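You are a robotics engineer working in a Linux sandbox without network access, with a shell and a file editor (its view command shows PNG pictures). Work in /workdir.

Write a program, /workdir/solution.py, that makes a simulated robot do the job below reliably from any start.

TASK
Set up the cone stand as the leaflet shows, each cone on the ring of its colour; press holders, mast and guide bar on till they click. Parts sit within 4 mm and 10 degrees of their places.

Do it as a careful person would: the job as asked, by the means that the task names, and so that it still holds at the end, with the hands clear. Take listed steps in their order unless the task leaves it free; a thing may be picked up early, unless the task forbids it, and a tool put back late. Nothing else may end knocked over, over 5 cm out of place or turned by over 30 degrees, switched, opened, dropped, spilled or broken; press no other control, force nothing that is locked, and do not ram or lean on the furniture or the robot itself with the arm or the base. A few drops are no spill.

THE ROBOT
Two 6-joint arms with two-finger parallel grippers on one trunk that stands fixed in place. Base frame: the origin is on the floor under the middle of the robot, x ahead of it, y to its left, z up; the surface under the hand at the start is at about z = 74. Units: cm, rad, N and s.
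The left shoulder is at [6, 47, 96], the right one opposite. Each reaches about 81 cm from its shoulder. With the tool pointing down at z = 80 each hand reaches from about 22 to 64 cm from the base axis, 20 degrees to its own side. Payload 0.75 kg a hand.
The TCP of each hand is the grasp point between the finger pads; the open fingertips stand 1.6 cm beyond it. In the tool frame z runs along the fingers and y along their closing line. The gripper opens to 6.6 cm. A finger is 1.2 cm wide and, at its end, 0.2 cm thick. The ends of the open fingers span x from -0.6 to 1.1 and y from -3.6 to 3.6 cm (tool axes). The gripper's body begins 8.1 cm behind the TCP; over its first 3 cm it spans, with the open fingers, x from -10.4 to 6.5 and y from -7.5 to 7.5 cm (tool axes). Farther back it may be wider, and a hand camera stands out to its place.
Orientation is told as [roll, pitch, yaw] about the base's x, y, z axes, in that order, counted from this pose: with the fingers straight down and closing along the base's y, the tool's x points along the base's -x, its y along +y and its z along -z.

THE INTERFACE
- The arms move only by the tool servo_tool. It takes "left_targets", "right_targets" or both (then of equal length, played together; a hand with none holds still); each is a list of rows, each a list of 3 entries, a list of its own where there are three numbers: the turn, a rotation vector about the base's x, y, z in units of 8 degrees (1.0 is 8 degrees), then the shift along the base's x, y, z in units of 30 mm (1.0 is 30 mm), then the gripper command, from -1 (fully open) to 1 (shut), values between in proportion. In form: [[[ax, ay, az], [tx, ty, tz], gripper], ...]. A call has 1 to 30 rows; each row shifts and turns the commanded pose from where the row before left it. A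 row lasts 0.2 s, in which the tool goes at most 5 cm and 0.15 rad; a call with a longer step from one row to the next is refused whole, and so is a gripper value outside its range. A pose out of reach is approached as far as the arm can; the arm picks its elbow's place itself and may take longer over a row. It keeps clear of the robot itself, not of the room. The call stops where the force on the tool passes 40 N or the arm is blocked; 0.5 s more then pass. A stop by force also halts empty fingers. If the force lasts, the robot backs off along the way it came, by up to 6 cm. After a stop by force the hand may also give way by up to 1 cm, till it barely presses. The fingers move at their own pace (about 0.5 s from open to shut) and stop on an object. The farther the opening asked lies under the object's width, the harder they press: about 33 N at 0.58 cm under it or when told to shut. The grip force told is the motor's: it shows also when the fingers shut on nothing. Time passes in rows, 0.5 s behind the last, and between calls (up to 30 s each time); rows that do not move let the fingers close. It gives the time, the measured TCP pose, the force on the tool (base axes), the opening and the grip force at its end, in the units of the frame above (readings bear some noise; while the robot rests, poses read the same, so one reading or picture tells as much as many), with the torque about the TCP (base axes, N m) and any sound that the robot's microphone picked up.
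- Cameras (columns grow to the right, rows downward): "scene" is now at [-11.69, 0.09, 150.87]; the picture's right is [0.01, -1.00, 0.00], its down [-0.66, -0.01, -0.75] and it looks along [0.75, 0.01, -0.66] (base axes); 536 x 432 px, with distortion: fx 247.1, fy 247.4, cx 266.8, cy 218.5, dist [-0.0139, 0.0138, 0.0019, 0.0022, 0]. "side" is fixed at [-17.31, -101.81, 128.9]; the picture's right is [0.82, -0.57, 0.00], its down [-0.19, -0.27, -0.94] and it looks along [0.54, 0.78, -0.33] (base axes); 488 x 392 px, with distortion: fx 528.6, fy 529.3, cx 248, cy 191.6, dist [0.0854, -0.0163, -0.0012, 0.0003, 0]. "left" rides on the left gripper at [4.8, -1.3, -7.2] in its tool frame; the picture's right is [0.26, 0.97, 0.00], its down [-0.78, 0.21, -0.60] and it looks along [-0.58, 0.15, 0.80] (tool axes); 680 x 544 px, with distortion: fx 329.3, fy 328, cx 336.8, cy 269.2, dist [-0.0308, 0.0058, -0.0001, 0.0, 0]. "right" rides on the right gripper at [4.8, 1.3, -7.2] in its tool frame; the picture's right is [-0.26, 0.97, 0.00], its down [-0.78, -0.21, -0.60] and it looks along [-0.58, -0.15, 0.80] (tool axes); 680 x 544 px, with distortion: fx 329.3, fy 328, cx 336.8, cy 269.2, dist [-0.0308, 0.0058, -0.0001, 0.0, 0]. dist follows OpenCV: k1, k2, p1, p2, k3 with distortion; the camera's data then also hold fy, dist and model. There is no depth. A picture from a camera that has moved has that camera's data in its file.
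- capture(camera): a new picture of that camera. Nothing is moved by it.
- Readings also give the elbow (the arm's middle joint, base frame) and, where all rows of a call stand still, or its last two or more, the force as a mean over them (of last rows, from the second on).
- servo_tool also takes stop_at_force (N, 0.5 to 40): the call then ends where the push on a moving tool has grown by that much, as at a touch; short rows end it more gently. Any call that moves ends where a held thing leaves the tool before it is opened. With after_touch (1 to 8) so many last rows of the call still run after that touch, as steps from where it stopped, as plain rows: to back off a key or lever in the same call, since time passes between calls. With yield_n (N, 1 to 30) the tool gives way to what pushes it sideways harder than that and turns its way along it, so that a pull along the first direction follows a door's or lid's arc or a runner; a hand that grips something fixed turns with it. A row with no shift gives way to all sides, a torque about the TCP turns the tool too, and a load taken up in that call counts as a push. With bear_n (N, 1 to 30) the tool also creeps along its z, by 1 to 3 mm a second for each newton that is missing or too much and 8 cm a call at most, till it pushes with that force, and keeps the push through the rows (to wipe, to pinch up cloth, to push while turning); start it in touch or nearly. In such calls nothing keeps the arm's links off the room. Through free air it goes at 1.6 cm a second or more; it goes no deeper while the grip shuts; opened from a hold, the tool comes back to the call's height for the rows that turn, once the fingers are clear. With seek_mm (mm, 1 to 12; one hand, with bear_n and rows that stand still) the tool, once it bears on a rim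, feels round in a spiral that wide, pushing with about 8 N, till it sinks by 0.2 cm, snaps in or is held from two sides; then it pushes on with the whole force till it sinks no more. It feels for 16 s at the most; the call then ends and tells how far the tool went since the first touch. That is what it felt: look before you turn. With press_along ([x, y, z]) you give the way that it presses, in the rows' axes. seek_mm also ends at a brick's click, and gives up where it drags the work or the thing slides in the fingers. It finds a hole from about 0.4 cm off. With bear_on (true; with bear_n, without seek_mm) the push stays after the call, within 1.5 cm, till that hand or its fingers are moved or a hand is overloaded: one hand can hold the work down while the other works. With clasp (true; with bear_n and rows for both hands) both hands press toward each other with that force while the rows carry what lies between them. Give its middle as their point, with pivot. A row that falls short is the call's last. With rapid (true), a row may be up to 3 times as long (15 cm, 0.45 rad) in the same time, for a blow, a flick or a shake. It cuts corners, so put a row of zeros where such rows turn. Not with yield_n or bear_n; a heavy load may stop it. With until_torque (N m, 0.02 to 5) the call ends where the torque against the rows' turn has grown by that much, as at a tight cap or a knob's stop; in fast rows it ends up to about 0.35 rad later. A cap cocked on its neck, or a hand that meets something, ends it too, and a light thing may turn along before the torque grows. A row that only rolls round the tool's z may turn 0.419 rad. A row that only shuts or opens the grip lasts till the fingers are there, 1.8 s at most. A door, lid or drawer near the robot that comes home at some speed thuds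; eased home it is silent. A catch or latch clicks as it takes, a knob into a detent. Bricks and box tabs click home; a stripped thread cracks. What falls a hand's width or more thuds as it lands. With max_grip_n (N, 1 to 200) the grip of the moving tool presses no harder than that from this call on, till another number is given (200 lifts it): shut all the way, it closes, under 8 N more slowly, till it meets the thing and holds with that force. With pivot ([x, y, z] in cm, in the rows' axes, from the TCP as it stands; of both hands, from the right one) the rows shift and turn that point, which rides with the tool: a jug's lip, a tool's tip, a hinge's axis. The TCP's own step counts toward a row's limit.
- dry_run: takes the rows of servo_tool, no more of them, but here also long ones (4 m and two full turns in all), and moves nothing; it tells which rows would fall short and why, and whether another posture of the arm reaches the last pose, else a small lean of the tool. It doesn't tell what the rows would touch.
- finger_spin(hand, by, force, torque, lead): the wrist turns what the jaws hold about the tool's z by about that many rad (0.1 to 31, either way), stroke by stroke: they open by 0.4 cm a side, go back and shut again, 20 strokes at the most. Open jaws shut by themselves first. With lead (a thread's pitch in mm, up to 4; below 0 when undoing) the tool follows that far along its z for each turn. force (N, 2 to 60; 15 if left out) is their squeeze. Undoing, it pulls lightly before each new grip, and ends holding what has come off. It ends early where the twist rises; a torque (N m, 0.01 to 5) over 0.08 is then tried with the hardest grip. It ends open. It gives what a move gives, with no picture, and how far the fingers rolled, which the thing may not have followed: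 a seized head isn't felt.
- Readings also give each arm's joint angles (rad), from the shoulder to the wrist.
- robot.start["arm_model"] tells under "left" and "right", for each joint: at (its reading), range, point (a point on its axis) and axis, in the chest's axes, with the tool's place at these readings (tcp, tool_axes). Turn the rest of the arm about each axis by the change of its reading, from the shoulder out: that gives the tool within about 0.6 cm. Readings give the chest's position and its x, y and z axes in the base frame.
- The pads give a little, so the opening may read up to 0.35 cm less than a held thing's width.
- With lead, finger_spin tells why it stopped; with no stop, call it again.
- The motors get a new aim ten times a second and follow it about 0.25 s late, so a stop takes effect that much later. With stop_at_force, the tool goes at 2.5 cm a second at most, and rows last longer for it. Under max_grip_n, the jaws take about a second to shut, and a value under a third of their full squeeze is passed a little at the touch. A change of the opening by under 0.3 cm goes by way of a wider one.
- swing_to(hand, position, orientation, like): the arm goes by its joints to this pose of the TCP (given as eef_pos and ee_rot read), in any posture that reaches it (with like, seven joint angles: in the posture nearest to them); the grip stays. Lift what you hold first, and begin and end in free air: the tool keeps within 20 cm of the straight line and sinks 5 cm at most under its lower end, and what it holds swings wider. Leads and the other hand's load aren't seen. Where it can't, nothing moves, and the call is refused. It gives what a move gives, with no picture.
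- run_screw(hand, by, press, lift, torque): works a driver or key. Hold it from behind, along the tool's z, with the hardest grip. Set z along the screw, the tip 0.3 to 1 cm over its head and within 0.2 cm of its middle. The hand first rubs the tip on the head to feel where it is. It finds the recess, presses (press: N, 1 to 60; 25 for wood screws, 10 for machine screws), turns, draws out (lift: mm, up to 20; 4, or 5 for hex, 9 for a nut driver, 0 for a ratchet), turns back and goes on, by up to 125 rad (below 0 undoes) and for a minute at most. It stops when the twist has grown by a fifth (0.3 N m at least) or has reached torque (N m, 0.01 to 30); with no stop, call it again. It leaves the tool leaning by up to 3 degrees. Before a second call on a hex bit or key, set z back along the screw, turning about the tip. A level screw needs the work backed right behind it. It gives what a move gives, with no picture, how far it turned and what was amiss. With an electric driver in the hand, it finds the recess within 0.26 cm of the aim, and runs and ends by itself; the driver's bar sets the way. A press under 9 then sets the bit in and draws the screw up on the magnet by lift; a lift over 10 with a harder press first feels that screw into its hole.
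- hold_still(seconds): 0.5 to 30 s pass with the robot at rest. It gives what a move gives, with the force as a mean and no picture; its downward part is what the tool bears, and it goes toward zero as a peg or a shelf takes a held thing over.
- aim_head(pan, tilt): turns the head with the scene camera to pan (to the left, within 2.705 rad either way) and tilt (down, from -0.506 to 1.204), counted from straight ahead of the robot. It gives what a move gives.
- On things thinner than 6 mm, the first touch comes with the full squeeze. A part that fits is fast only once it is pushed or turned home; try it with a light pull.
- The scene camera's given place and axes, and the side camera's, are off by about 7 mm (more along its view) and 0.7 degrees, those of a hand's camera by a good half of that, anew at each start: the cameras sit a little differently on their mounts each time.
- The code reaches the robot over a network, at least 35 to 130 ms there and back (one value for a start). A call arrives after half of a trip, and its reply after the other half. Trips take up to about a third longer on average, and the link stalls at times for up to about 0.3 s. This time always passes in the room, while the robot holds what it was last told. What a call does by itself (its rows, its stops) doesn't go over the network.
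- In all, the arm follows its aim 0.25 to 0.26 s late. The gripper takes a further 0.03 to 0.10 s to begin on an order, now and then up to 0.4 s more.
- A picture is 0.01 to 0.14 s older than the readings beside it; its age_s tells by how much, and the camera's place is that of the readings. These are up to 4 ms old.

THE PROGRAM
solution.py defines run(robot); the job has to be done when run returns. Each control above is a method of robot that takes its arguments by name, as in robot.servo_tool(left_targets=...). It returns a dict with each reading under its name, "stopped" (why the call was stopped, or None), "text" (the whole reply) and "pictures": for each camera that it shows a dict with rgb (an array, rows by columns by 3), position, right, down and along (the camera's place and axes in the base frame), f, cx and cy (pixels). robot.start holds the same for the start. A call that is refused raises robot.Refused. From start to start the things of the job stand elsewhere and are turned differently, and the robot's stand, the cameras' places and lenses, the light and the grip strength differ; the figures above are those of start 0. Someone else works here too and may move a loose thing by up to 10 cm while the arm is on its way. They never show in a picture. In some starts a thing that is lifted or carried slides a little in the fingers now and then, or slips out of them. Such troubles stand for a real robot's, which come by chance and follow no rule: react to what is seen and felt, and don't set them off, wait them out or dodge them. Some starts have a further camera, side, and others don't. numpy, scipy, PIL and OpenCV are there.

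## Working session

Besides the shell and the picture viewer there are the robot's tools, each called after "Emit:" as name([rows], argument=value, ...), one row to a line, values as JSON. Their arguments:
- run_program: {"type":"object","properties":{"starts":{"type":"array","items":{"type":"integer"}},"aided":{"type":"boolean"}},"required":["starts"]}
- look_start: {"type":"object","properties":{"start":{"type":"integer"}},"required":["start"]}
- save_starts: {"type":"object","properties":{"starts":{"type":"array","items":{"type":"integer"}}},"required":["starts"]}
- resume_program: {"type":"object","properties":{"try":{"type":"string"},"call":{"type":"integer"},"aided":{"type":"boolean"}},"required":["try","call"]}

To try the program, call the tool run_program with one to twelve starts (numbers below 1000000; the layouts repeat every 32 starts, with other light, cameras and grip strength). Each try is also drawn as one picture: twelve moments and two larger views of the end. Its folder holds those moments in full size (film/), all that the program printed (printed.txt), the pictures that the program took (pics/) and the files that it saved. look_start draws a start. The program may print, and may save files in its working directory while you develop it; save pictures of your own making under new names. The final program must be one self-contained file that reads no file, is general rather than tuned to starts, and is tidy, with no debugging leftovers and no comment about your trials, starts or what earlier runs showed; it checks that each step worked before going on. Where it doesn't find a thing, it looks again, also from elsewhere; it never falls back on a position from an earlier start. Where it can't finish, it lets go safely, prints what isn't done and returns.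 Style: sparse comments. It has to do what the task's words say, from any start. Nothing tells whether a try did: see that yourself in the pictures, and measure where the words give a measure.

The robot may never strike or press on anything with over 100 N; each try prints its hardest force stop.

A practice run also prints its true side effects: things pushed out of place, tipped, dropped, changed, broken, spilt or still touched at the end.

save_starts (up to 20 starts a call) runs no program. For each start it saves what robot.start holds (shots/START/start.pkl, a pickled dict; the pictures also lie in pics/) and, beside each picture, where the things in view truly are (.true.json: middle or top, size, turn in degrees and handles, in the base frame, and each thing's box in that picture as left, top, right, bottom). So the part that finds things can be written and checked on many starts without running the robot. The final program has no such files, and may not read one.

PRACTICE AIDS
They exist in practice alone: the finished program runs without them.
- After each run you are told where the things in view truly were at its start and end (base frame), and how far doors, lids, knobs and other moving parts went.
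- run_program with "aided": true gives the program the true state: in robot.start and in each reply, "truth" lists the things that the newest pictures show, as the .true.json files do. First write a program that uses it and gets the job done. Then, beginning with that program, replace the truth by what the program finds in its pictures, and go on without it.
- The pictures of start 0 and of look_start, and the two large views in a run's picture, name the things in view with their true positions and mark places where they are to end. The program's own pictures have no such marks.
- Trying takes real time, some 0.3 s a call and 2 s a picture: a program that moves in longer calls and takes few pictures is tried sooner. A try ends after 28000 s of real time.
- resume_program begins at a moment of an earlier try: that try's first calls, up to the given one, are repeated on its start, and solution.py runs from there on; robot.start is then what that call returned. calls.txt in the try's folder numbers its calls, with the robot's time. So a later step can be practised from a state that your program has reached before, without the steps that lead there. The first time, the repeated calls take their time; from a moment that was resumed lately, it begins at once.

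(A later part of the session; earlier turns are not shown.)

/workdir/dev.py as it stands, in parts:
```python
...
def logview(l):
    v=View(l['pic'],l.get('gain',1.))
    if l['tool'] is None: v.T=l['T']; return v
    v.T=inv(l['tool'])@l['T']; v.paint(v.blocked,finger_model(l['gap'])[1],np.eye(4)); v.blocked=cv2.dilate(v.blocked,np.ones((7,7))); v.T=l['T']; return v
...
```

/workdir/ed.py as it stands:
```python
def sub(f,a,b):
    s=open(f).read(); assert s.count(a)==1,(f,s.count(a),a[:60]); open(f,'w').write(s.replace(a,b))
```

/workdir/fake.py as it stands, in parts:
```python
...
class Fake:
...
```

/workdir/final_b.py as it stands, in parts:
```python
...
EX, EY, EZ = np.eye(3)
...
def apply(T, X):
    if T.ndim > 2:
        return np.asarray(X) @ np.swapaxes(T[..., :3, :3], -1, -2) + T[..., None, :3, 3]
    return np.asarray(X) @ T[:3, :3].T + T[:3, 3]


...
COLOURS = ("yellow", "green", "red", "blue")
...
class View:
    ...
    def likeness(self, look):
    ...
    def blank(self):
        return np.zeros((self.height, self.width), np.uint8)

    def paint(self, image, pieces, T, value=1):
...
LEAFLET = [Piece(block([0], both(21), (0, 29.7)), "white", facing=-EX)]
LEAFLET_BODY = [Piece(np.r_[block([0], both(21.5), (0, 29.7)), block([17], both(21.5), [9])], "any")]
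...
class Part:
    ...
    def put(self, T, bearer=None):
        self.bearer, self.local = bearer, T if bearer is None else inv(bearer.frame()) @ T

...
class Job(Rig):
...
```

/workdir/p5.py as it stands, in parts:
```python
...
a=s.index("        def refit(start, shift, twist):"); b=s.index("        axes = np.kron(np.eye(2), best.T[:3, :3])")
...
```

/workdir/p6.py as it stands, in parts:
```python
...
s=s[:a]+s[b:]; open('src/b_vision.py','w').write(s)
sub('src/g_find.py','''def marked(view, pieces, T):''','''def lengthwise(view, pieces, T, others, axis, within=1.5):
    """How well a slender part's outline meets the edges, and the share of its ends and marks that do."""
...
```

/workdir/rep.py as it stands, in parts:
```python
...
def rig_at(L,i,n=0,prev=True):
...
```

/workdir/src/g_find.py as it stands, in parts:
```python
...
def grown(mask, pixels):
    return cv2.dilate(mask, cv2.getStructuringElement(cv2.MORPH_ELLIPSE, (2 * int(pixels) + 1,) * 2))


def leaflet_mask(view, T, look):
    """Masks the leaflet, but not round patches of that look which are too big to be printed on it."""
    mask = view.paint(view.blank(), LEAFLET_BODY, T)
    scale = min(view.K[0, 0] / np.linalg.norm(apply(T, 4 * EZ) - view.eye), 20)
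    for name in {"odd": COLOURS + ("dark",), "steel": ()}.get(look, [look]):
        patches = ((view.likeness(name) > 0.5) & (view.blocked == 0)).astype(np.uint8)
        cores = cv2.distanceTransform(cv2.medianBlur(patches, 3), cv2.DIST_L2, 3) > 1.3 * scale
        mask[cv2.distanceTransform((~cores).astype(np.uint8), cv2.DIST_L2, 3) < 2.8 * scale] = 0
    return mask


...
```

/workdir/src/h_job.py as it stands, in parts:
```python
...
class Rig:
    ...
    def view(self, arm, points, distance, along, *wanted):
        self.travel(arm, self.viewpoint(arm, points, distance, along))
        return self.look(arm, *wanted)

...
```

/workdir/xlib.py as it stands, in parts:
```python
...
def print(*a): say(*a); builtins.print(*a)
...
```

View /workdir/v/a.png

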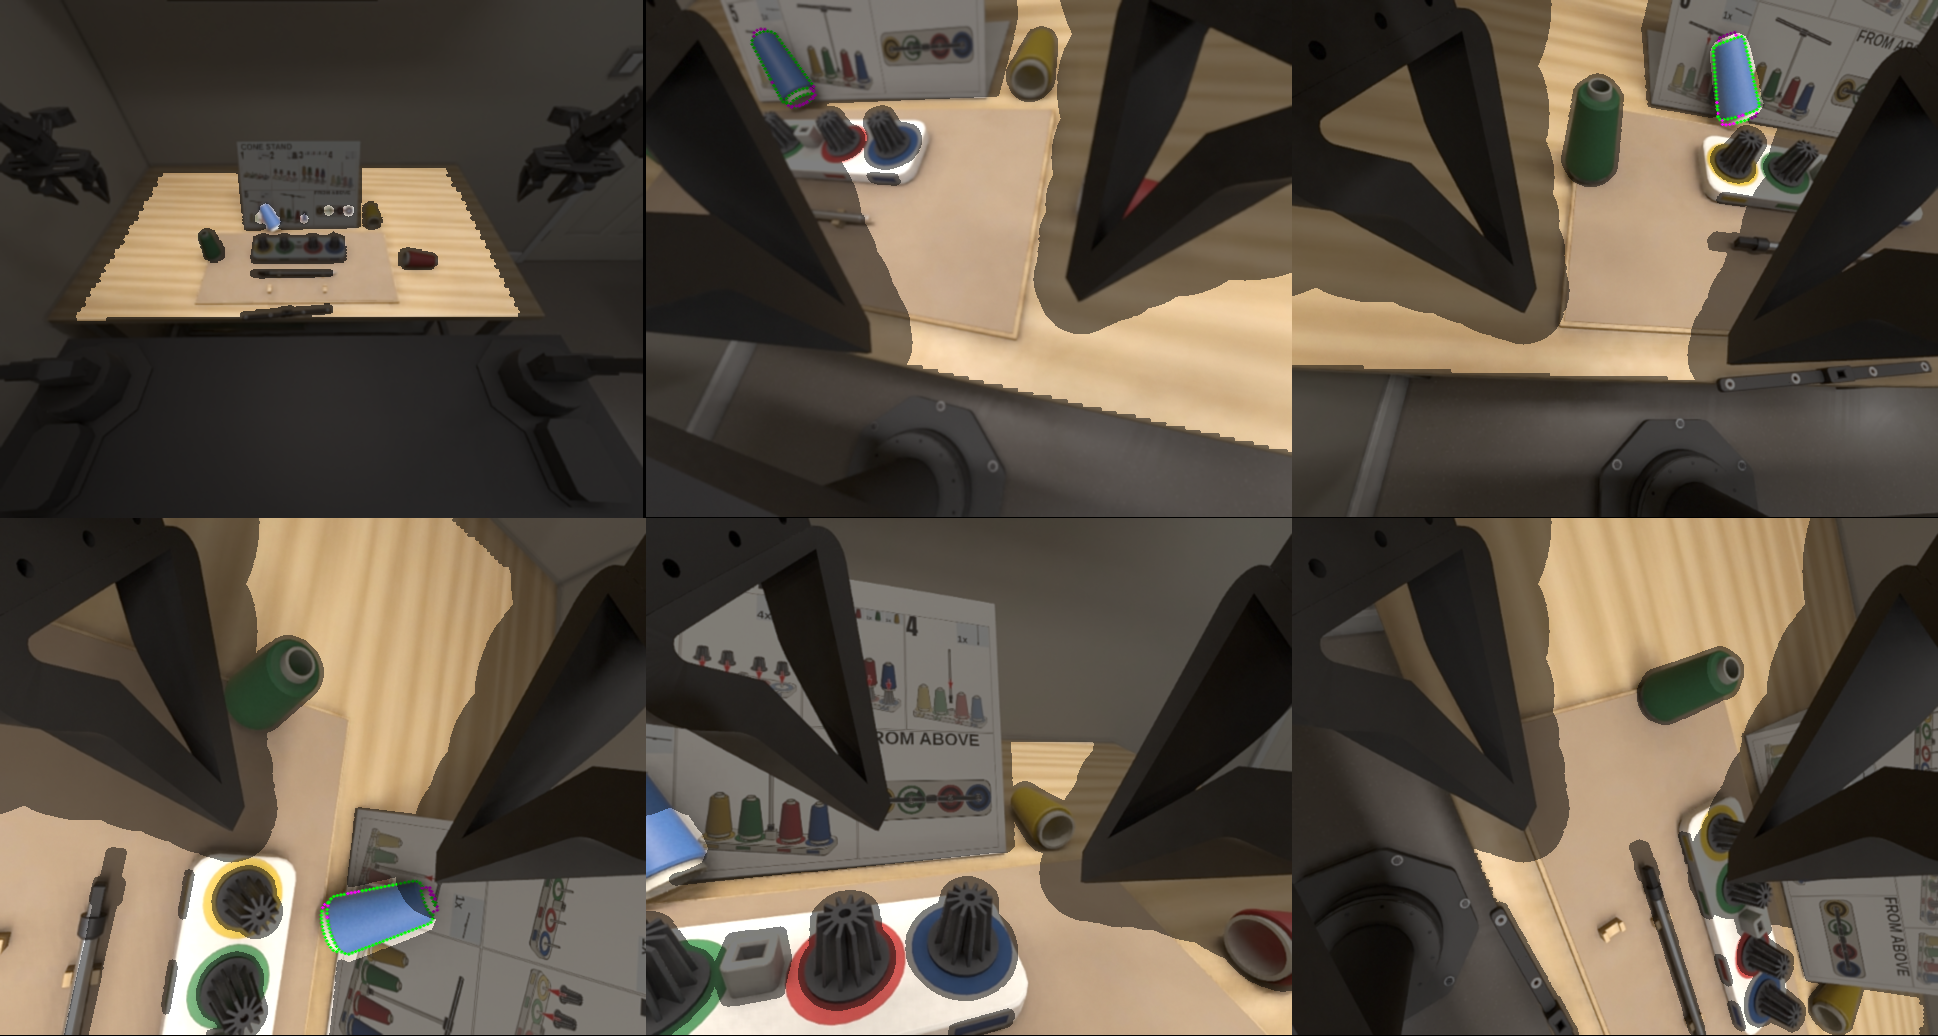

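```bash
cd /workdir && cat src/h_job.py
```

```text
# ---------------------------------------------------------------- seeing and moving

class Rig:
    """Both arms with their cameras, and what they know of the room."""

    def __init__(self, robot):
        self.robot, self.errors = robot, Errors()
        self.left, self.right = self.arms = [Arm(robot, name, self.errors) for name in ("left", "right")]
        self.left.other, self.right.other, self.right.heard = self.right, self.left, self.left.heard
        self.holders = [Part("a holder", HOLDER_KIND, HOLDER, "dark") for _ in COLOURS]
        self.cones = [Part(f"the {colour} cone", CONE_KIND, cone_model(colour), colour) for colour in COLOURS]
        self.mast, self.bar = Part("the mast", MAST_KIND, MAST, "steel"), Part("the guide bar", BAR_KIND, BAR, "dark")
        self.parts = self.holders + self.cones + [self.mast, self.bar]
        self.room = Room(self.errors, self.parts)
        self.head_error, self.head_gain = pose(), 1.0
        self.base_touched = self.base_lost = False

    def lose(self, part):
        for arm in self.arms:
            if arm.load is part:
                arm.load = None
        part.forget()
        self.room.unsure = True

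    def hiders(self, arm, parts):
        return [(p.pieces, p.T) for p in parts if p.known] + [(a.cover(), a.tool()) for a in self.arms if a is not arm]

    def around(self, part, arm=None):
        """The models that may hide some of a part from that arm's camera."""
        return self.hiders(arm, [p for p in self.parts if p is not part]) + [(BASE + BASE_BODY, self.errors.frame())]

    def stand(self):
        """The base and what is fitted to it, as one model."""
        return BASE + [piece.moved(p.local, 0.15) for p in self.holders + self.cones if p.fitted
                       for piece in p.pieces if piece.look != "grey"]

    def unseen(self, view, arm, look):
        """Masks what is no table, or shows something known that might be taken for a part of that look."""
        mask = leaflet_mask(view, self.room.leaflet, look)
        alike = [p for p in BASE if p.look in (look, "any", "darker")] + BASE_BODY * (look in ("steel", "odd"))
        things = [(alike, self.errors.frame()), (PLATFORM, self.head_error)]
        for pieces, T in things + [(p.pieces, p.T) for p in self.parts if p.known]:
            view.paint(mask, pieces, T)
        for a in self.arms:
            for centre, radius in list(zip(*self.room.standing(a)))[-7 if a is arm else 0:]:
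                if view.depth(centre) > radius:
                    at, size = view.project(centre).clip(-9e3, 9e3), (radius + 1) * view.K[0, 0] / view.depth(centre)
                    cv2.circle(mask, at.astype(int).tolist(), int(size), 1, -1)
        pixels = np.stack(np.meshgrid(np.arange(0, view.width, 4), np.arange(0, view.height, 4)), -1)
        x, y, _ = apply(inv(self.room.board), view.at_height(pixels, TABLE_Z)).T
        beside = ((x < -19.3) | (x > 60) | (np.abs(y) > 67)).astype(np.uint8).reshape(pixels.shape[:2])
        beside = cv2.resize(beside, None, fx=4, fy=4)[:view.height, :view.width]
        return grown(mask, 0.3 * view.K[0, 0] / (view.eye[2] - BOARD_Z) + 1.5) | view.blocked | beside

    def shift_room(self, D):
        """Keeps the room in step with a better idea of where the untouched base stands."""
        self.room.board, self.room.leaflet, self.head_error = D @ self.room.board, D @ self.room.leaflet, D @ self.head_error
        for part in self.parts:
            if part.loose:
                part.put(D @ part.T)

    def sight_base(self, arm, view):
        """Learns from the base in a hand's picture. None if too little of it should show."""
        B, model = self.errors.frame(), self.stand()
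        others = self.hiders(arm, [p for p in self.parts if not (p.fitted and p.kind.round)])
        X = outline(view, model, B, others)[0]
        if len(X) < 60:
            return None
        cov = moved_cov(self.errors.base_cov(arm), B[:3, :3] @ X.mean(0))
        reach = np.clip(3 * np.sqrt(np.trace(cov[:3, :3])) * view.K[0, 0] / view.depth(apply(B, X.mean(0))), 6, 75)
        for reach in (reach, 50) if reach < 30 else (reach,):
            start = best_shift(view, model, B, others, reach) if reach > 8 else B
            steps = (20, 14, 9, 5, 3, 2, 2) if reach > 20 else (7, 4, 2, 2)
            fit = fit_model(view, model, start, spread(2, 4), others, steps, B)
            if fit.support > 0.55 and fit.count > 45:
                doubt = 2 * np.linalg.inv(fit.info) + moved_cov(np.linalg.inv(spread(0.025, 0.12)), -B[:3, :3] @ X.mean(0))
                learnt = self.errors.learn(arm, fit.T, doubt)
                if not learnt and fit.support > 0.7 and fit.count > 100:
                    self.base_touched = True
                    self.errors.doubt_base(1.5, 5)
                    self.errors.moved_far(arm)
                    learnt = self.errors.learn(arm, fit.T, doubt)
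                if not self.base_touched:
                    self.shift_room(self.errors.frame() @ inv(B))
                view.T = arm.tool() @ arm.mount
                return learnt
        self.base_lost = self.base_lost or (len(X) > 250 and fit.support < 0.35)
        return False

    def in_socket(self, T):
        return np.linalg.norm(apply(inv(self.errors.frame()), T[:3, 3])) < SOCKET_HEIGHT + 0.4

    def measure(self, part, view, arm, doubts, needed=0.45):
        """Fits a part, allowing for ever more doubt (cm, degrees). None if too little of it should show."""
        T, others = part.T, self.around(part, arm)
        pieces = UPRIGHT_MAST if part is self.mast and abs(T[2, 2]) > 0.9 else part.pieces
        X = outline(view, pieces, T, others)[0]
        if len(X) < 25:
            return None
        lever, best = X.mean(0), Fit(T, None)

        def refit(start, shift, twist):
            axes, cov = np.kron(np.eye(2), start[:3, :3]), part.cov + moved_cov(np.linalg.inv(spread(shift, twist)), -lever)
            reach = 2 * np.sqrt(np.trace(moved_cov(cov, lever)[:3, :3])) * view.K[0, 0] / view.depth(apply(T, lever))
            fit = search_model(view, pieces, start, np.linalg.inv(axes @ cov @ axes.T), others, np.clip(reach, 4, 60))
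            plain = fit.count > 100 and fit.support > 0.8
            return fit if plain or (fit.count >= 18 and filled(view, pieces, fit.T, others) > 0.4) else Fit(start, None)

        def better(fit, least):
            return fit if fit.support > max(best.support + 0.08, least) else best

        for shift, twist in doubts:
            if best.support < 0.7:
                best = better(refit(T, shift, twist), 0)
        if part is self.bar or (part is self.mast and part.bearer not in (arm, self.errors)):
            axis = EZ if part is self.mast else EY
            worth, marks = lengthwise(view, pieces, best.T, others, axis)
            starts = [] if marks > 0.85 and best.support > 0.7 else likely_slides(view, pieces, T, others, axis)
            if part is self.mast and foot_shown(view, best.T, others) < 0:
                starts = likely_slides(view, pieces, best.T @ END_FOR_END, others, axis) + starts
            for start in starts:
                fit = refit(start, 0.3, 3)
                more, marks = lengthwise(view, pieces, fit.T, others, axis)
                if more > worth + 12 and marks > 0.6 and fit.support > 0.65:
                    best, worth = fit, more
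        pinch = part.bearer.tool() @ pose(PINCH) if part.bearer in self.arms else None
        if pinch is not None and part.kind is CONE_KIND:
            cover = coverage(view, part)
            for start in likely_holds(T, pinch, cover):
                if best.support < 0.6 or cover(start) > cover(best.T):
                    fit = refit(start, 0.5, 5)
                    if fit.support > needed and fit.support + cover(fit.T) / 30 > best.support + cover(best.T) / 30 + 0.08:
                        best = fit
        elif pinch is not None and best.support < 0.6:
            for swing in (8, -8, 17, -17, 27, -27, 38, -38):
                if best.support < 0.8:
                    best = better(refit(swung(T, pinch, swing), 0.6, 6), 0.65)
        moved = part.loose and not part.kind.round and np.linalg.norm(apply(best.T, lever) - apply(T, lever)) > 1.5
        if best.support < needed or moved:
            if part.loose and len(X) > 40 and filled(view, pieces, T, others) < 0.2:
                self.lose(part)
            return False
        if part is self.bar and hub_shown(view, best.T, others) < 0.8:
            fit = refit(best.T @ UPSIDE_DOWN, 0.3, 8)
            if hub_shown(view, fit.T, others) > hub_shown(view, best.T, others) + 0.2 and fit.support > best.support - 0.05:
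                best = fit
        twist = foot_turn(view, best.T, others) if part is self.mast and not self.in_socket(best.T) else 0
        if abs(twist) > 3 * DEG:
            fit = refit(best.T @ pose(R=about(2, twist)), 0.3, 1.5)
            best = fit if fit.support > best.support - 0.1 else best
        axes = np.kron(np.eye(2), best.T[:3, :3])
        part.put(best.T, part.bearer)
        part.cov, part.viewer = axes.T @ np.linalg.inv(best.info) @ axes, arm
        return True

    def look(self, arm, *wanted):
        """Takes a hand's picture and learns from it; its found tells which parts were about where expected."""
        view = arm.capture()
        view.base, view.found = self.sight_base(arm, view), {}
        for part in self.parts:
            if part.known and part.bearer is arm:
                view.found[part] = self.measure(part, view, arm, [(0.05, 0.7), (0.3, 4), (0.8, 12)])
            elif part.known and part.bearer is arm.other and part.viewer is arm:
                view.found[part] = self.measure(part, view, arm, [(0.08, 0.3), (0.3, 2), (0.9, 10)])
            elif part.known and (part in wanted or part.bearer is arm.other):
                view.found[part] = self.measure(part, view, arm, [(0.3, 2), (0.9, 10)])
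            elif part.loose and view.depth(part.middle) < 35:
                view.found[part] = self.measure(part, view, arm, [(0.25 if view.base else 0.5, 1.5)])
        return view

    def check(self, arm, went):
        if arm.load and arm.gap < 0.25:
            part = arm.load
            self.lose(part)
            raise Trouble(f"{part.name} slipped out of the hand")
        if not went:
            raise Trouble(f"the {arm.name} arm was stopped: {arm.stopped or 'out of reach'}")

    def travel(self, arm, goal, tries=2):
        if arm.ease(goal) < -0.3:
            raise Trouble(f"the {arm.name} arm can't reach")
        for margin in (2.0, 1.3, 0.7):
            chain = self.room.route(arm, goal, margin)
            if chain is not None:
                break
        else:
            raise Trouble(f"no free way for the {arm.name} arm")
        path = []
        for a, b in zip(chain, chain[1:]):
            count = int(np.abs((b - a) * [1.5, 1.5, 1.2, 0.8, 0.8, 0.6]).max() / (0.07 if arm.load else 0.1)) + 3
            ramp = np.cumsum(np.minimum(np.minimum(np.arange(count), np.arange(count)[::-1]) + 1, 3))
            path += list(a + (b - a) * (ramp / ramp[-1])[:, None])
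        went = arm.follow(path)
        if np.abs(chain[-1] - chain[0]).max() > 0.12:
            self.errors.moved_far(arm)
            if arm.load:
                arm.load.viewer = None
        if not (went or arm.stopped) and tries:
            return self.travel(arm, goal, tries - 1)
        self.check(arm, went)

    def slide(self, arm, *goals, pace=1.2, free=True):
        """Goes along straight lines through the poses."""
        path = np.concatenate([arm.line(b, pace, a) for a, b in zip((None,) + goals, goals)])
        if arm.ease(path).min() < min(arm.ease(arm.q), -0.25) - 0.05 or np.abs(np.diff(path, axis=0)).max(initial=0) > 0.5:
            raise Trouble(f"the {arm.name} arm can't reach")
        self.check(arm, arm.follow(path, free))
        if free and np.linalg.norm(between(arm.tool(), goals[-1])[:3]) > 1.8:
            raise Trouble(f"the {arm.name} hand was held up")

    def park(self, arm):
        if np.abs(arm.q - PARKED).max() > 0.1:
            arm.opening = 0 if arm.load else OPEN
            self.travel(arm, PARKED)

    def viewpoint(self, arm, points, distance, along, insist=1.0, later=None):
        arm.opening = 0 if arm.load else OPEN
        q = plan_view(self.room, arm, points, distance, np.array(along, float), insist, later)
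        if q is None:
            raise Trouble(f"no place for the {arm.name} camera")
        return q

    def view(self, arm, points, distance, along, *wanted):
        self.travel(arm, self.viewpoint(arm, points, distance, along))
        return self.look(arm, *wanted)

    def calibrate(self, arm):
        """Finds how the hand's camera truly sits, trying again before another background if need be."""
        pic = self.robot.start.get("pictures", {}).get(arm.name)
        for waist in (0.3, 0, 0.6, None):
            view = View(pic or self.robot.capture(camera=arm.name)["pictures"][arm.name])
            arm.mount, support = find_mount(view, arm.told, arm.gap)
            if support > 0.6 or waist is None:
                break
            pic = None
            self.travel(arm, PARKED + [waist, 0, 0, 0, 0, 0])

    def overview(self, tilt=0.88):
        """The head camera's picture, with the arms out of the way."""
        for arm in self.arms[::-1]:
            self.park(arm)
        self.robot.aim_head(pan=0, tilt=tilt)
        view = View(self.robot.capture(camera="scene")["pictures"]["scene"], self.head_gain)
        view.T = self.head_error @ view.read
        return view

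    def find_base(self):
        """Finds the base anywhere, and at first the board and the leaflet too; then both hands look at it."""
        for tilt in (0.88, 0.7, 1.05):
            view = self.overview(tilt)
            B = guess_base(view)
            if B is not None:
                break
        else:
            raise Trouble("the base wasn't found")
        B = fit_model(view, BASE, B, spread((1, 1, 0.05), (0.1, 0.1, 3)), (), (3, 2, 2)).T
        self.errors.place_base(B, 1.5, 1.5)
        if self.room.board is None:
            board = find_board(view, B)
            self.head_gain = colour_gain(view, board)
            self.room.leaflet, self.room.board = find_leaflet(view.regained(self.head_gain), board), board
        else:
            self.base_touched = True
        self.base_lost, seen = False, 0
        for arm in self.arms:
            self.park(arm.other)
            for middle, distance, along in ((-9, 30, (0.3, 0.2 * arm.side, -1)), (-7, 19, (0.5, arm.side, -0.75))):
                points = np.concatenate([ring(3, 0, arm.side * middle + y, 5) for y in both(0.15 * distance)])
                view = self.view(arm, apply(self.errors.frame(), points), distance, along)
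                seen += bool(view.base)
                if distance > 25:
                    arm.gain = colour_gain(view, self.room.board)
                    self.identify(view.regained(arm.gain), arm)
        if seen < 2:
            self.base_lost = True
            raise Trouble("the hands didn't see the base")

    def identify(self, view, arm):
        """Finds, in a hand's picture, the missing parts that it shows whole."""
        glimpsed = view.blank()
        for group in [[cone] for cone in self.cones] + [self.holders, [self.bar], [self.mast]]:
            missing = [part for part in group if not part.known]
            if not missing:
                continue
            part = missing[0]
            unseen = self.unseen(view, arm, part.look) | grown(glimpsed, 4)
            for fit in find_part(view, self.room, part, self.around(part, arm), unseen, len(missing)):
                P = apply(fit.T, part.kind.shell[:, :3])
                shown = view.open_at(view.project(P), 6)
                whole = shown.mean() > 0.95 if part.kind.round else shown.mean() > 0.75 and shown[[0, 19]].all()
                if missing and fit.support > 0.55 and fit.count > 22:
                    missing[0].suspect(fit.T)
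                    if whole and view.depth(P).mean() < 55:
                        missing[0].put(fit.T)
                        missing.pop(0).blur(0.35, 4)
                view.paint(glimpsed, part.pieces, fit.T)
        self.room.unsure = self.room.unsure and not all(part.known for part in self.parts)

    def search(self, needed):
        """Looks for missing parts where the head camera or a hint points, then all over. Gives the needed ones not found."""
        scene = self.overview()
        for attempt, (distance, lean) in enumerate(((28, 0.15), (22, -0.3), (33, 0.4))):
            self.room.unsure = True
            looked = np.zeros((1, 3))
            for _ in range(14):
                if all(part.known for part in (needed if attempt else self.parts)):
                    break
                clues = find_clues(scene, self.unseen(scene, None, "odd"))
                clues += [part.hint for part in self.parts if not part.known and part.hint is not None]
                if attempt == 2:
                    clues += [apply(self.room.board, ring(9, 1, y, 8) + x * EX) for y in (40, 14, -14, -40) for x in (-8, 14)]
                clues = [c for c in clues if np.linalg.norm(looked - c.mean(0), axis=1).min() > 3]
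                if not clues:
                    break
                middle = self.errors.x[1]
                last = self.left if np.abs(self.left.q - PARKED).max() > 0.1 else self.right
                clue = next((c for c in clues if (c[:, 1].mean() - middle) * last.side < 8), clues[0])
                arm = last if (clue[:, 1].mean() - middle) * last.side < 8 else last.other
                looked = np.r_[looked, [clue.mean(0)]]
                self.park(arm.other)
                points = np.r_[clue, 1.3 * clue - 0.3 * clue.mean(0), ring(4, n=8) + clue.mean(0)]
                arm.opening = OPEN
                q = plan_view(self.room, arm, points, distance, np.array([lean, 0.2 * arm.side, -1]))
                if q is not None:
                    self.travel(arm, q)
                    self.identify(self.look(arm), arm)
        self.room.unsure = False
        return [part for part in needed if not part.known]
```

```bash
cd /workdir && cat r147.py; cat rp8.py; ls runs 2>/dev/null | tail -3; ls | head -120; sed -n 1,140p src/c_models.py
```

```text
# replays the saved pictures of an untraced run through the start of the job, with peak memory
import faulthandler, resource; faulthandler.enable()
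from fake import *
run=sys.argv[1]; files=sorted(glob.glob(f'runs/{run}/pics/*.json'))
def pic(f):
    p=json.load(open(f)); p['rgb']=cv2.imread(f[:-4]+'png')[...,::-1].copy(); return p
st=start(19); NOM={h:inv(rdT(st,h))@View(st['pictures'][h]).read for h in('left','right')}
rss('loaded')
def state(h,p):
    W=View(p).read@inv(NOM[h]); side=1 if h=='right' else -1; q=inverse(side,shifted(W,-np.array([5.98,-47*side,96])))
    return {h+'_eef_pos':W[:3,3],h+'_ee_rot':Rotation.from_matrix(W[:3,:3]@np.diag([-1.,1,-1])).as_euler('xyz'),h+'_joint angles':np.insert(q,2,0),h+'_finger_gap':6.6}
class R:
    start=dict(st); queue=[f for f in files if '/000_' not in f]
    def aim_head(s,**k): pass
    def capture(s,camera):
        if not s.queue: rss('no more pictures'); raise SystemExit
        f=s.queue.pop(0); rss(f); assert camera in f,(camera,f); p=pic(f)
        if camera!='scene': getattr(j,camera).read(state(camera,p))
        return dict(pictures={camera:p})
R.start['pictures']={h:pic(f'runs/{run}/pics/000_{h}.json') for h in NOM}
for h in NOM: R.start.update(state(h,R.start['pictures'][h]))
def follow(a,path,free=True): a.q=np.array(path[-1]); return True
Arm.follow=follow
j=Job(R())
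for a in j.arms: j.calibrate(a); rss('calibrated')
for i in range(3): j.step(); rss('step'); print([p.known for p in j.parts])
# forgets loose round parts in logged looks and lets identify find them again; usage: glob stride
from rep import *
from collections import Counter
C=Counter(); t0=time.time(); n=0
for d in sorted(sum((glob.glob(f'runs/{g}*/log.pkl') for g in sys.argv[1].split(',')),[])):
    run=d.split('/')[1]; L=log(run); out=[]
    for i,l in enumerate(L):
        if l['tool'] is None or l.get('board') is None or not l['truth'] or l['gap']<6: continue
        tr=[t for t in l['truth'] if 'holder' in t['name'] or 'overlock' in t['name']]
        lying=[t for t in tr if t['tilt']>35 and t['centre'][2]<82]
        if not (lying and i%int(sys.argv[2])==0 or i<8 and i%2): continue
        j,arm,v=rig_at(L,i,0,False); n+=1
        old=[p for p in j.holders+j.cones if p.loose and p.middle[2]<83 or not p.known]
        for p in old: p.forget()
        for p in (j.mast,j.bar):
            if not p.known: p.put(pose([0,200,0])); p.blur(1,1)
        j.identify(v,arm)
        for p in old:
            if not p.known: continue
            name,mid=('holder',2.1) if p in j.holders else ('overlock',5.3); c=apply(p.T,[0,0,mid])
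            ts=[t for t in tr if name in t['name']]
            t=min(ts,key=lambda t:np.linalg.norm(c-t['centre'])) if ts else None
            e=np.linalg.norm(c-t['centre']) if t else 99; tilt=np.degrees(angle(p.T[:3,2],EZ))
            wrong=e>2.5 or abs(tilt-t['tilt'])>14
            C[name,'lying' if t and e<4 and t['tilt']>60 else 'up','wrong' if wrong else 'ok']+=1
            if wrong: out.append(f"{i}{name[0]}({e:.1f},{tilt:.0f}/{t and t['tilt']})")
    print(run,' '.join(out),flush=True)
print(n,'looks',f'{time.time()-t0:.0f}s'); [print(k,C[k]) for k in sorted(C)]
035_start165
035_start166
035_start179
a2.py
bad0.pkl
bad1.pkl
base0.py
base1.py
col.py
cov.py
dbg.py
dev.py
drop.py
e1.py
e10.py
e2.py
e3.py
e4.py
e5.py
e6.py
e7.py
e8.py
e9.py
ed.py
f1.py
f2.py
fake.py
fall.sh
fault.py
faults.sh
final_a.py
final_b.py
fing.pkl
fing.py
g1.py
h1.py
h2.py
h3.py
h4.py
h5.py
h6.py
held.pkl
heldset.pkl
hl.py
hs.py
hs2.py
kin.py
lay.py
layouts.pkl
lv.py
lz.py
m1.py
m2.py
m3.py
m4.py
mem.py
mk.sh
mont.py
mv.py
ov.py
p1.py
p2.py
p3.py
p4.py
p5.py
p6.py
pics
pnp.pkl
pv.py
q1.py
q2.py
q3.py
q4.py
q5.py
q6.py
q7.py
r147.py
r157.py
rc.py
rc.sh
rep.py
res.py
rf.py
rfs.py
rg.py
ringcal.py
rl.py
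rl2.py
rl3.py
rl4.py
rl5.py
rm.py
rp2.py
rp3.py
rp4.py
rp5.py
rp5.sh
rp6.py
rp6.sh
rp7.py
rp8.py
runs
sh1.py
sh2.py
shapefit.py
shots
sim.py
skip.py
solution.py
src
src_old10
src_old11
src_old2
src_old3
src_old4
src_old5
src_old6
src_old7
src_old8
src_old9
start0
t1.py


# ---------------------------------------------------------------- shapes

def ring(radius, z=0.0, y=0.0, n=36):
    a = np.arange(n) * 2 * np.pi / n
    return np.c_[radius * np.cos(a), y + radius * np.sin(a), np.full(n, z)]


def lathe(*profile, y=0.0, n=36):
    return np.concatenate([ring(r, z, y, n) for r, z in profile])


def block(xs, ys, zs):
    return np.array([[x, y, z] for x in xs for y in ys for z in zs], float)


def both(a):
    return -a, a


class Solid:
    """A box, or with a taper a frustum round z, that the arms keep clear of."""

    def __init__(self, xs, ys, zs, taper=None):
        low, high = np.array([xs, ys, zs], float).T
        self.middle, self.half, self.taper = (low + high) / 2, np.abs(high - low) / 2, taper

    def distance(self, P):
        P = P - self.middle
        d = np.abs(P) - self.half
        if self.taper is not None:
            d = np.stack([np.hypot(P[..., 0], P[..., 1]) - self.half[0] - self.taper * P[..., 2], d[..., 2]], -1)
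        return np.sqrt((np.maximum(d, 0) ** 2).sum(-1)) + np.minimum(d.max(-1), 0)


def frustum(r0, r1, z0, z1, y=0.0, x=0.0):
    r = (r0 + r1) / 2
    return Solid((x - r, x + r), (y - r, y + r), (z0, z1), (r1 - r0) / (z1 - z0))


def balls(points, radius):
    return np.c_[points, np.full(len(points), radius)]


def rounded(x, y, r, zs):
    corners = block(both(x - r), both(y - r), zs)
    return (corners[:, None] + ring(r, n=12)).reshape(-1, 3)


PIN_Y = dict(zip(COLOURS, (12.0, 4.8, -4.8, -12.0)))
TABLE_Z, BOARD_Z, BASE_Z = 74.0, 75.3, 77.5
PIN_HEIGHT, SOCKET_HEIGHT = 3.8, 2.3
MAST_LENGTH, FOOT_LENGTH, TIP_LENGTH = 25.2, 2.2, 1.0

# The base's frame lies on its top face, with y along the row and the colour tabs toward -x.
BASE = [Piece(block(both(1.0), both(1.2), (0, SOCKET_HEIGHT)), "any", edges=False),
        Piece(block(both(0.425), both(0.625), [SOCKET_HEIGHT]), "darker", facing=EZ)]
BASE_BODY = [Piece(block(both(4.5), both(15.3), (BOARD_Z - BASE_Z, -0.3)), "any")]
BASE_SOLIDS = [Solid(both(4.6), both(15.5), (BOARD_Z - BASE_Z, 0)), Solid(both(1.0), both(1.2), (0, SOCKET_HEIGHT))]
for colour, y in PIN_Y.items():
    BASE += [Piece(ring(3.386, 0, y, 64), colour, "white", EZ),
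             Piece(ring(2.092, 0, y, 48), "white", colour, EZ),
             Piece(block([-4.6], (y - 1.6, y + 1.6), (-0.63, -1.42)), "darker", facing=-EX, weight=0.5),
             Piece(lathe((0.3, 0), (0.3, PIN_HEIGHT), y=y, n=8), "any", edges=False)]
    BASE_SOLIDS.append(frustum(0.3, 0.3, 0, PIN_HEIGHT, y))

# The board with the rests of the mast and the bar; its frame lies in the middle of its top face.
BOARD = [Piece(block(both(15), both(31), (TABLE_Z - BOARD_Z, 0)), "darker")]
BOARD_SOLID = Solid(both(15), both(31), (TABLE_Z - BOARD_Z, 0))
RESTS = [Solid((x - 1.15, x + 1.15), (y - 0.5, y + 0.5), (0, 1.4)) for x, y in ((-5, 6.3), (-5, -8), (-10.8, 8.6), (-10.8, -8.6))]

PLATFORM = [Piece(block((8, 19.5), (y - 8, y + 8), (80, 83.5)), "any") for y in range(-64, 65, 16)]

# The leaflet's frame lies in the middle of its lower edge, with z up its face.
LEAFLET = [Piece(block([0], both(21), (0, 29.7)), "white", facing=-EX)]
LEAFLET_BODY = [Piece(np.r_[block([0], both(21.5), (0, 29.7)), block([17], both(21.5), [9])], "any")]
LEAFLET_SOLIDS = [Solid((-1, 1.5), both(21.7), (-0.5, 30.2)), Solid((0, 17), both(21.7), (0, 10)), Solid((0, 10), both(21.7), (0, 20))]
LEAFLET_LEAN = 0.48

HOLDER = [Piece(lathe((2.4, 0), (2.4, 0.28), n=48), "dark"),
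          Piece(lathe((1.925, 0.28), (1.465, 4.05), (0.7, 4.2)), "dark", weight=0.4),
          Piece(ring(0.316, 4.2), "darker", facing=EZ),
          Piece(ring(0.316, 0), "darker", facing=-EZ)]

# Long parts come in lengths, so that those before the camera count while the rest lies behind it.
# The steel mast looks grey where it lies; upright, it mirrors the table.
MAST, UPRIGHT_MAST = (
    [Piece(block(both(0.4), both(0.6), (0, FOOT_LENGTH)), "dark"),
     Piece(lathe((0.8, FOOT_LENGTH), (0.8, 3.45), (0.6, 3.7)), "dark"),
     Piece(block(both(0.25), both(0.375), (MAST_LENGTH - TIP_LENGTH, MAST_LENGTH)), look, weight=0.5)]
    + [Piece(lathe((0.5, z), (0.5, z + 4.1), n=24), look, weight=0.5) for z in 3.7 + 4.1 * np.arange(5)]
    for look in ("steel", "mirror"))
END_FOR_END = pose(MAST_LENGTH * EZ, about(1, np.pi))

# The bar's frame lies at the mouth of its socket, with y along it.
BAR = [Piece(rounded(0.79, 1.5, 0.3, (0, 1.65)), "dark"),
       Piece(block(both(0.3), both(0.42), [0]), "darker", facing=-EZ, weight=0.3)]
BAR += [Piece(rounded(0.65, 3.3, 0.4, (0.885, 1.55)) + y * EY, "dark") for y in (-9.7, -3.9, 3.9, 9.7)]
BAR += [Piece(ring(0.48, z, y, 24), "lighter", "dark", facing)
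        for y in PIN_Y.values() for z, facing in ((1.62, EZ), (0.85, -EZ))]
UPSIDE_DOWN = pose([0, 0, 2.44], about(1, np.pi))


def cone_model(colour):
    return [Piece(lathe((2.63, 0.81), (2.79, 1.1), (1.94, 9.6), (1.68, 9.9), n=48), colour),
            Piece(lathe((2.345, 0), (2.255, 0.81)), "grey", weight=0.7),
            Piece(lathe((1.14, 9.9), (1.05, 10.6)), "grey", weight=0.7),
            Piece(ring(0.83, 10.6), "darker", facing=EZ),
            Piece(ring(2.045), "darker", facing=-EZ, weight=0.5)]


def finger_model(gap):
    """The pieces that the hand camera is aligned by, and those that hide things from it."""
    tip = block((-0.198, 0.782), (0, 0.204), [1.59])
    root = np.array([[-2.58, 0.653, -5], [1.606, 1.972, -2.5], [1.606, 0.41, -2.5]])
    seam = (0.96 * root + 0.04 * root.mean(0))[:, None] + 0.1 * np.r_[np.eye(3), -np.eye(3)]
    whole = np.r_[tip, block((-3.0, 2.3), (0.75, 3.0), [-6]), block((-1.7, 1.606), [1.972], [-2.5])]
    heel = np.r_[block((-3.0, 3.1), (0.65, 2.8), (-5.1, -7.5)), block([2.0], (0.5, 2.65), [-3.9])]
    edges, cover = [], []
    for side in (1, -1):
        place = lambda X: (X.reshape(-1, 3) + [0, gap / 2, 0]) * [1, side, 1]
        edges += [Piece(place(np.r_[tip, root]), "black"), Piece(place(seam), "black", edges=False)]
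        cover += [Piece(place(whole), "any"), Piece(place(heel), "any")]
    return edges, cover


def find_mount(view, tool, gap):
    """The hand camera's true pose in the tool frame, from the outline of the fingers."""
    view.T = inv(tool) @ view.read
    edges, _ = finger_model(gap)
    prior = spread((0.25, 0.25, 0.6), 0.3, view.T[:3, :3])
    best = Fit(np.eye(4), prior)
    for along in (0, -0.6, 0.6, -1.2, 1.2, -1.8, 1.8):
        T = best_shift(view, edges, pose(along * view.T[:3, 2]), (), 36)
        fit = fit_model(view, edges, T, prior, reaches=(16, 10, 6, 3, 2, 2), centre=np.eye(4))
        best = max(best, fit, key=lambda f: f.support)
        if best.support > 0.9:
            break
    return inv(best.T) @ view.T, best.support
```

```bash
cd /workdir && cat rep.py; cat xlib.py | head -80; grep -n "def likeness" -A42 src/b_vision.py
```

```text
# replays logged looks
from fake import *
def rig_at(L,i,n=0,prev=True):
    l=L[i]; j=Job(Fake(n)); s=L[i-1] if prev else l
    j.errors.x=s['x'].copy(); j.errors.cov=s['cov'].copy(); j.room.board=l['board']; j.room.leaflet=l['leaflet']; j.base_touched=True
    for a,(q,gap,T,m) in zip(j.arms,l['arms']): a.q=q; a.gap=gap; a.mount=m
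    arm=getattr(j,l['cam']); 
    if prev and np.abs(arm.q-s['arms'][arm.side>0][0]).max()>.12: j.errors.moved_far(arm)
    for p,T in zip(j.parts,l['parts']):
        if T is None: continue
        loc=inv(l['B'])@T; p.put(T); p.blur(.2,2)
        if p.kind.round and abs(loc[0,3])<.3 and abs(loc[2,3])<.5 and min(abs(loc[1,3]-y) for y in PIN_Y.values())<.3 and loc[2,2]>.9999: p.bearer=j.errors; p.local=loc; p.fitted=True
    v=logview(l); v.T=arm.tool()@arm.mount
    return j,arm,v


import pickle, time, traceback, builtins
np.set_printoptions(precision=2,suppress=True,linewidth=170)
LOG=[]; T0=time.time(); SPENT={}; TXT=[]
def say(*a): TXT.append(' '.join(map(str,a)))
def print(*a): say(*a); builtins.print(*a)
class Spy:
    def __init__(s,r): s._r=r; s.start=r.start; s.Refused=r.Refused; s.last=r.start.get('truth') or []; s.cap=None; s.n=0; s.clock=0; s.fmax=0; s.F={}; s.resets={'left':0,'right':0}; s.cmd={h:pose(r.start[h+'_eef_pos'],Rotation.from_euler('xyz',r.start[h+'_ee_rot']).as_matrix()@np.diag([-1.,1,-1])) for h in s.resets}
    def __getattr__(s,n):
        f=getattr(s._r,n)
        def g(**k):
            t=time.time(); rep=f(**k); s.last=rep.get('truth') or s.last; s.n+=1; SPENT[n]=SPENT.get(n,0)+time.time()-t; s.clock=rep.get('clock',s.clock)
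            if n=='capture': s.cap=rep
            for h in s.cmd:
                for rv,tv,_ in k.get(h+'_targets',()): s.cmd[h]=nudge(s.cmd[h],np.r_[np.array(tv)*3,np.array(rv)*8*DEG])
                if h+'_targets' in k and (rep.get('stopped') or any('out of reach' in key for key in rep)): s.resets[h]+=1
            for h in ('left','right'):
                if h+'_contact_force' in rep: s.F[h]=rep[h+'_contact_force']; s.fmax=max(s.fmax,np.linalg.norm(rep[h+'_contact_force']))
            if rep.get('heard') or rep.get('stopped'): say('    >> heard',rep.get('heard'),'stopped',rep.get('stopped'))
            if any('out of reach' in key for key in rep): say('    >> out of reach')
            return rep
        return g
def tr(rig,name,near=None):
    c=[t for t in rig.robot.last if name in t['name']]
    if not c: return None
    t=c[0] if near is None else min(c,key=lambda t:np.linalg.norm(np.array(t['centre'])-near))
    return t['centre'],t['tilt'],t['yaw']
def trp(rig,part):
    if not part.known: return 'unknown'
    n,m={HOLDER_KIND:('holder',2.1),CONE_KIND:('overlock',5.3),MAST_KIND:('mast',12.6),BAR_KIND:('bar',.85)}[part.kind]
    c=apply(part.T,[0,0,m]); t=tr(rig,n,c); b=tr(rig,'stand base'); tilt=round(np.degrees(angle(part.T[:3,2],EZ)))
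    if not t: return f'est {c} tilt {tilt}'
    s=f'true {t[0]} tilt {t[1]}/{tilt} err {c-t[0]}'
    return s+(f' base {b[0][:2]} {b[2]} err {rig.errors.x[:2]-b[0][:2]}' if b else '')
def short(p): return p.name.split()[1][:3]
def snap(self,arm,v,cam):
    LOG.append(dict(cam=cam,pic=dict(self.robot.cap['pictures'][cam]),T=v.T,gain=v.gain,tool=arm and arm.tool(),gap=arm and arm.gap,truth=self.robot.last,B=self.errors.frame(),
        parts=[p.T if p.known else None for p in self.parts],arms=[(a.q,a.gap,a.tool(),a.mount) for a in self.arms],x=self.errors.x.copy(),cov=self.errors.cov.copy(),board=self.room.board,leaflet=self.room.leaflet,call=self.robot.n))
_look=Rig.look; _measure=Rig.measure; _search_model=search_model; FITS=[]
def search_model(*a):
    f=_search_model(*a); FITS.append(f); return f
def measure(self,part,view,arm,*doubts):
    FITS.clear(); r=_measure(self,part,view,arm,*doubts)
    if part.fitted and FITS: say("        seated",short(part),r,[round(f.support,2) for f in FITS],trp(self,part))
    if r is not None:
        f=max(FITS,key=lambda f:f.support); self.told.append(f"{short(part)}{'+' if r else '-' if part.known else ' LOST'}{f.support:.2f}"[:-3].replace('0.','')+f'{f.support:.2f}'[1:])
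    return r
def look(self,arm,*wanted):
    W=arm.tool(); t0=time.process_time(); self.told=[]; before=[(p.T if p.known else None,p.cov) for p in self.parts]; v=_look(self,arm,*wanted); m=between(W,arm.tool())
    say('  look',len(LOG),arm.name,'base',v.base,np.linalg.norm(m[:3]).round(2),np.degrees(np.linalg.norm(m[3:])).round(1),' '.join(self.told),f'{time.process_time()-t0:.1f}s')
    for p in self.parts:
        if p in wanted or p.bearer in self.arms: say('       ',short(p),trp(self,p))
    snap(self,arm,v,arm.name); LOG[-1]['before']=before
    return v
Rig.look=look; Rig.measure=measure
_overview=Rig.overview
def overview(self,*a):
    v=_overview(self,*a); say('  look',len(LOG),'scene'); snap(self,None,v,'scene'); return v
Rig.overview=overview
_identify=Rig.identify
def identify(self,view,arm):
    old=[p for p in self.parts if p.known]; _identify(self,view,arm)
    for p in self.parts:
        if p.known and p not in old: say('      new',short(p),trp(self,p).split(' base')[0])
Rig.identify=identify
def trace(cls,name,after=None):
    f=getattr(cls,name)
    def g(self,*a,**k):
        d=' '.join(x.name for x in a if hasattr(x,'name'))
        if not after: say(f'[{self.robot.n} t{self.robot.clock:.0f} r{time.time()-T0:.0f}] {name} {d}')
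        try: r=f(self,*a,**k)
        except Trouble: raise
        except Exception:
            if name=='step': say(traceback.format_exc(limit=-3))
            raise
        if after:
            s=after(self,r,*a)
            if s: say(f'    {name} {d}:',s)
        return r
65:    def likeness(self, look):
66-        if not self.maps:
67-            log = np.log(self.rgb + 6)
68-            u, v = log[..., 0] - log[..., 1], log[..., 2] - log[..., 1]
69-            value = self.rgb.max(2)
70-            level, tint = np.log(value + 8), np.maximum(np.abs(u), np.abs(v))
71-            neutral = soft(u - v, 0.44, 0.26) * soft(tint, 0.34, 0.22)
72-            dull = soft(0.48 - (u - v) + 0.55 * (5.2 - level), 0.2, 0.45)
73-            self.maps = {
74-                "yellow": soft(-v, 0.55, 0.74) * soft(u, 0.5, 0.38) * soft(u, -0.15, -0.05) * soft(-v - u, 0.3, 0.45),
75-                "green": soft(np.minimum(-u, -v), 0.04, 0.18),
76-                "red": soft(u, 0.42, 0.65) * soft(u + v, 0.05, 0.3),
77-                "blue": soft(np.minimum(v, v - u - 0.15), 0.08, 0.22),
78-                "level": level,
79-                "grey": neutral,
80-                "dark": np.maximum(dull * soft(tint, 0.4, 0.28) * soft(value, 175, 135), soft(value, 50, 30)),
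81-                "steel": np.maximum(soft(u - v, 0.42, 0.28), soft(value, 135, 100)) * soft(tint, 0.45, 0.33),
82-                "black": soft(value, 95, 55),
83-                "white": neutral * soft(value, 90, 150),
84-                "odd": np.maximum(np.maximum(dull, soft(u - v, 0.34, 0.2)), soft(u - v, 0.8, 1) * soft(value, 70, 100)),
85-            }
86-        return self.maps[look]
87-
88-    def project(self, X):
89-        C = (np.asarray(X) - self.eye) @ self.T[:3, :3]
90-        z = np.maximum(C[..., 2], 0.05)
91-        x, y = C[..., 0] / z, C[..., 1] / z
92-        r = np.minimum(x * x + y * y, 2.5)
93-        k1, k2, p1, p2, k3 = self.dist
94-        g = 1 + r * (k1 + r * (k2 + r * k3))
95-        cx, cy = np.clip(x, -1.6, 1.6), np.clip(y, -1.6, 1.6)
96-        x, y = x * g + 2 * p1 * cx * cy + p2 * (r + 2 * cx * cx), y * g + p1 * (r + 2 * cy * cy) + 2 * p2 * cx * cy
97-        return np.stack([self.K[0, 0] * x + self.K[0, 2], self.K[1, 1] * y + self.K[1, 2]], -1)
98-
99-    def depth(self, X):
100-        return (np.asarray(X) - self.eye) @ self.T[:3, 2]
101-
102-    def rays(self, uv):
103-        n = cv2.undistortPoints(np.asarray(uv, float).reshape(-1, 1, 2), self.K, self.dist).reshape(-1, 2)
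104-        return np.c_[n, np.ones(len(n))] @ self.T[:3, :3].T
105-
106-    def at_height(self, uv, z):
107-        r = self.rays(uv)
```

```bash
cd /workdir && cat > lf1.py <<'E'
# largest core radius of each look that lies on the leaflet's face, in logged looks
from rep import *
from collections import defaultdict
R=defaultdict(list)
for d in sorted(sum((glob.glob(f'runs/{g}*/log.pkl') for g in sys.argv[1].split(',')),[])):
    run=d.split('/')[1]; L=log(run)
    for i,l in enumerate(L):
        if l.get('leaflet') is None or (l['tool'] is not None and i%5): continue
        if l['tool'] is None:
            v=logview(l); v.T=l['T']; j=Job(Fake(0)); arm=None
            for p,T in zip(j.parts,l['parts']):
                if T is not None: p.put(T)
            if not all(p.known for p in j.parts): pass
        else:
            if l['gap']<6: continue
            j,arm,v=rig_at(L,i,0,False)
        T=l['leaflet']; face=v.paint(v.blank(),LEAFLET,T)
        for p in j.parts:
            if p.known: face[grown(v.paint(v.blank(),p.pieces,p.T),10)>0]=0
        if not face.any(): continue
        scale=min(v.K[0,0]/np.linalg.norm(apply(T,4*EZ)-v.eye),20)
        for name in COLOURS+('dark',):
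            patches=((v.likeness(name)>0.5)&(v.blocked==0)).astype(np.uint8)
            c=cv2.distanceTransform(cv2.medianBlur(patches,3),cv2.DIST_L2,3)*face/scale
            R[name,arm is None].append((round(float(c.max()),2),run[-3:],i))
for k in sorted(R):
    r=sorted(R[k],reverse=True); x=np.array([a[0] for a in r])
    print(k,len(r),'pct50/90/98',np.percentile(x,[50,90,98]),r[:6])
E
timeout 550 python3 lf1.py 033,032,031 2>&1 | tail -20 | cut -c1-260
```

```text
('blue', False) 82 pct50/90/98 [0.46 0.86 1.06] [(1.61, '138', 65), (1.28, '107', 65), (0.93, '142', 70), (0.93, '134', 70), (0.91, '135', 15), (0.9, '143', 45)]
('blue', True) 42 pct50/90/98 [0.   0.   0.08] [(0.42, '132', 5), (0.0, '143', 79), (0.0, '143', 28), (0.0, '143', 5), (0.0, '142', 71), (0.0, '142', 5)]
('dark', False) 82 pct50/90/98 [0.85 3.95 6.65] [(8.09, '102', 75), (7.18, '141', 80), (6.32, '131', 65), (6.31, '141', 70), (5.93, '110', 70), (5.49, '102', 65)]
('dark', True) 42 pct50/90/98 [1.65 1.73 1.8 ] [(1.8, '139', 75), (1.8, '139', 63), (1.8, '139', 5), (1.74, '134', 5), (1.73, '140', 85), (1.73, '140', 54)]
('green', False) 82 pct50/90/98 [0.59 0.98 1.22] [(1.27, '141', 45), (1.23, '143', 40), (1.22, '102', 35), (1.09, '142', 50), (1.03, '135', 15), (1.02, '143', 10)]
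('green', True) 42 pct50/90/98 [0.49 0.74 0.85] [(0.87, '141', 5), (0.85, '132', 5), (0.84, '143', 28), (0.84, '143', 5), (0.74, '137', 66), (0.74, '137', 5)]
('red', False) 82 pct50/90/98 [0.6  0.93 1.13] [(1.37, '138', 65), (1.15, '142', 50), (1.12, '140', 75), (1.12, '140', 70), (1.12, '136', 70), (1.1, '143', 10)]
('red', True) 42 pct50/90/98 [0.   0.62 0.76] [(0.85, '110', 5), (0.74, '137', 66), (0.74, '137', 5), (0.62, '135', 14), (0.62, '135', 5), (0.6, '139', 5)]
('yellow', False) 82 pct50/90/98 [0.4  0.76 0.85] [(1.11, '102', 35), (0.91, '143', 40), (0.82, '137', 10), (0.81, '136', 10), (0.8, '110', 35), (0.79, '142', 70)]
('yellow', True) 42 pct50/90/98 [0. 0. 0.] [(0.0, '143', 79), (0.0, '143', 28), (0.0, '143', 5), (0.0, '142', 71), (0.0, '142', 5), (0.0, '141', 83)]
```

```bash
cd /workdir && python3 - <<'E'
from ed import sub
sub('src/g_find.py','''    """Masks the leaflet, but not round patches of that look which are too big to be printed on it."""
    mask = view.paint(view.blank(), LEAFLET_BODY, T)
    scale = min(view.K[0, 0] / np.linalg.norm(apply(T, 4 * EZ) - view.eye), 20)
    for name in {"odd": COLOURS + ("dark",), "steel": ()}.get(look, [look]):
        patches = ((view.likeness(name) > 0.5) & (view.blocked == 0)).astype(np.uint8)
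        cores = cv2.distanceTransform(cv2.medianBlur(patches, 3), cv2.DIST_L2, 3) > 1.3 * scale
''','''    """Masks the leaflet, but not a cone before it: a patch of that look which is too big to be print."""
    mask = view.paint(view.blank(), LEAFLET_BODY, T)
    scale = min(view.K[0, 0] / np.linalg.norm(apply(T, 4 * EZ) - view.eye), 20)
    for colour in [colour for colour in COLOURS if look in (colour, "odd")]:
        patches = ((view.likeness(colour) > 0.5) & (view.blocked == 0)).astype(np.uint8)
        cores = cv2.distanceTransform(cv2.medianBlur(patches, 3), cv2.DIST_L2, 3) > 1.5 * scale
''')
E
timeout 500 python3 r157.py 2>&1 | tail -14 | cut -c1-250
```

```text
[True, True, True, True, True, True, True, True, True, True]
base [53.23  5.98] leaflet [66.87  5.5  74.01]
clues [array([68.51, 18.04, 77.3 ]), array([30.37, 31.64, 77.3 ]), array([ 30.73, -21.79,  77.3 ])]
163 True (array([66.88, 18.25, 79.55]), array([0.5 , 0.45, 0.74])) True
   grip (np.float64(2.0), 'left', array([0. , 0. , 3.5]), array([ 0.37, -0.21, -0.9 ]))
168 True (array([66.67, 16.98, 79.65]), array([0.58, 0.45, 0.68])) True
   grip (np.float64(3.5), 'left', array([0., 0., 5.]), array([ 0.49, -0.35, -0.8 ]))
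202 True (array([66.28, 17.26, 79.87]), array([0.54, 0.48, 0.7 ])) True
   grip (np.float64(4.2), 'left', array([0. , 0. , 6.5]), array([ 0.53, -0.37, -0.77]))
158 True False True
200 True False False
```

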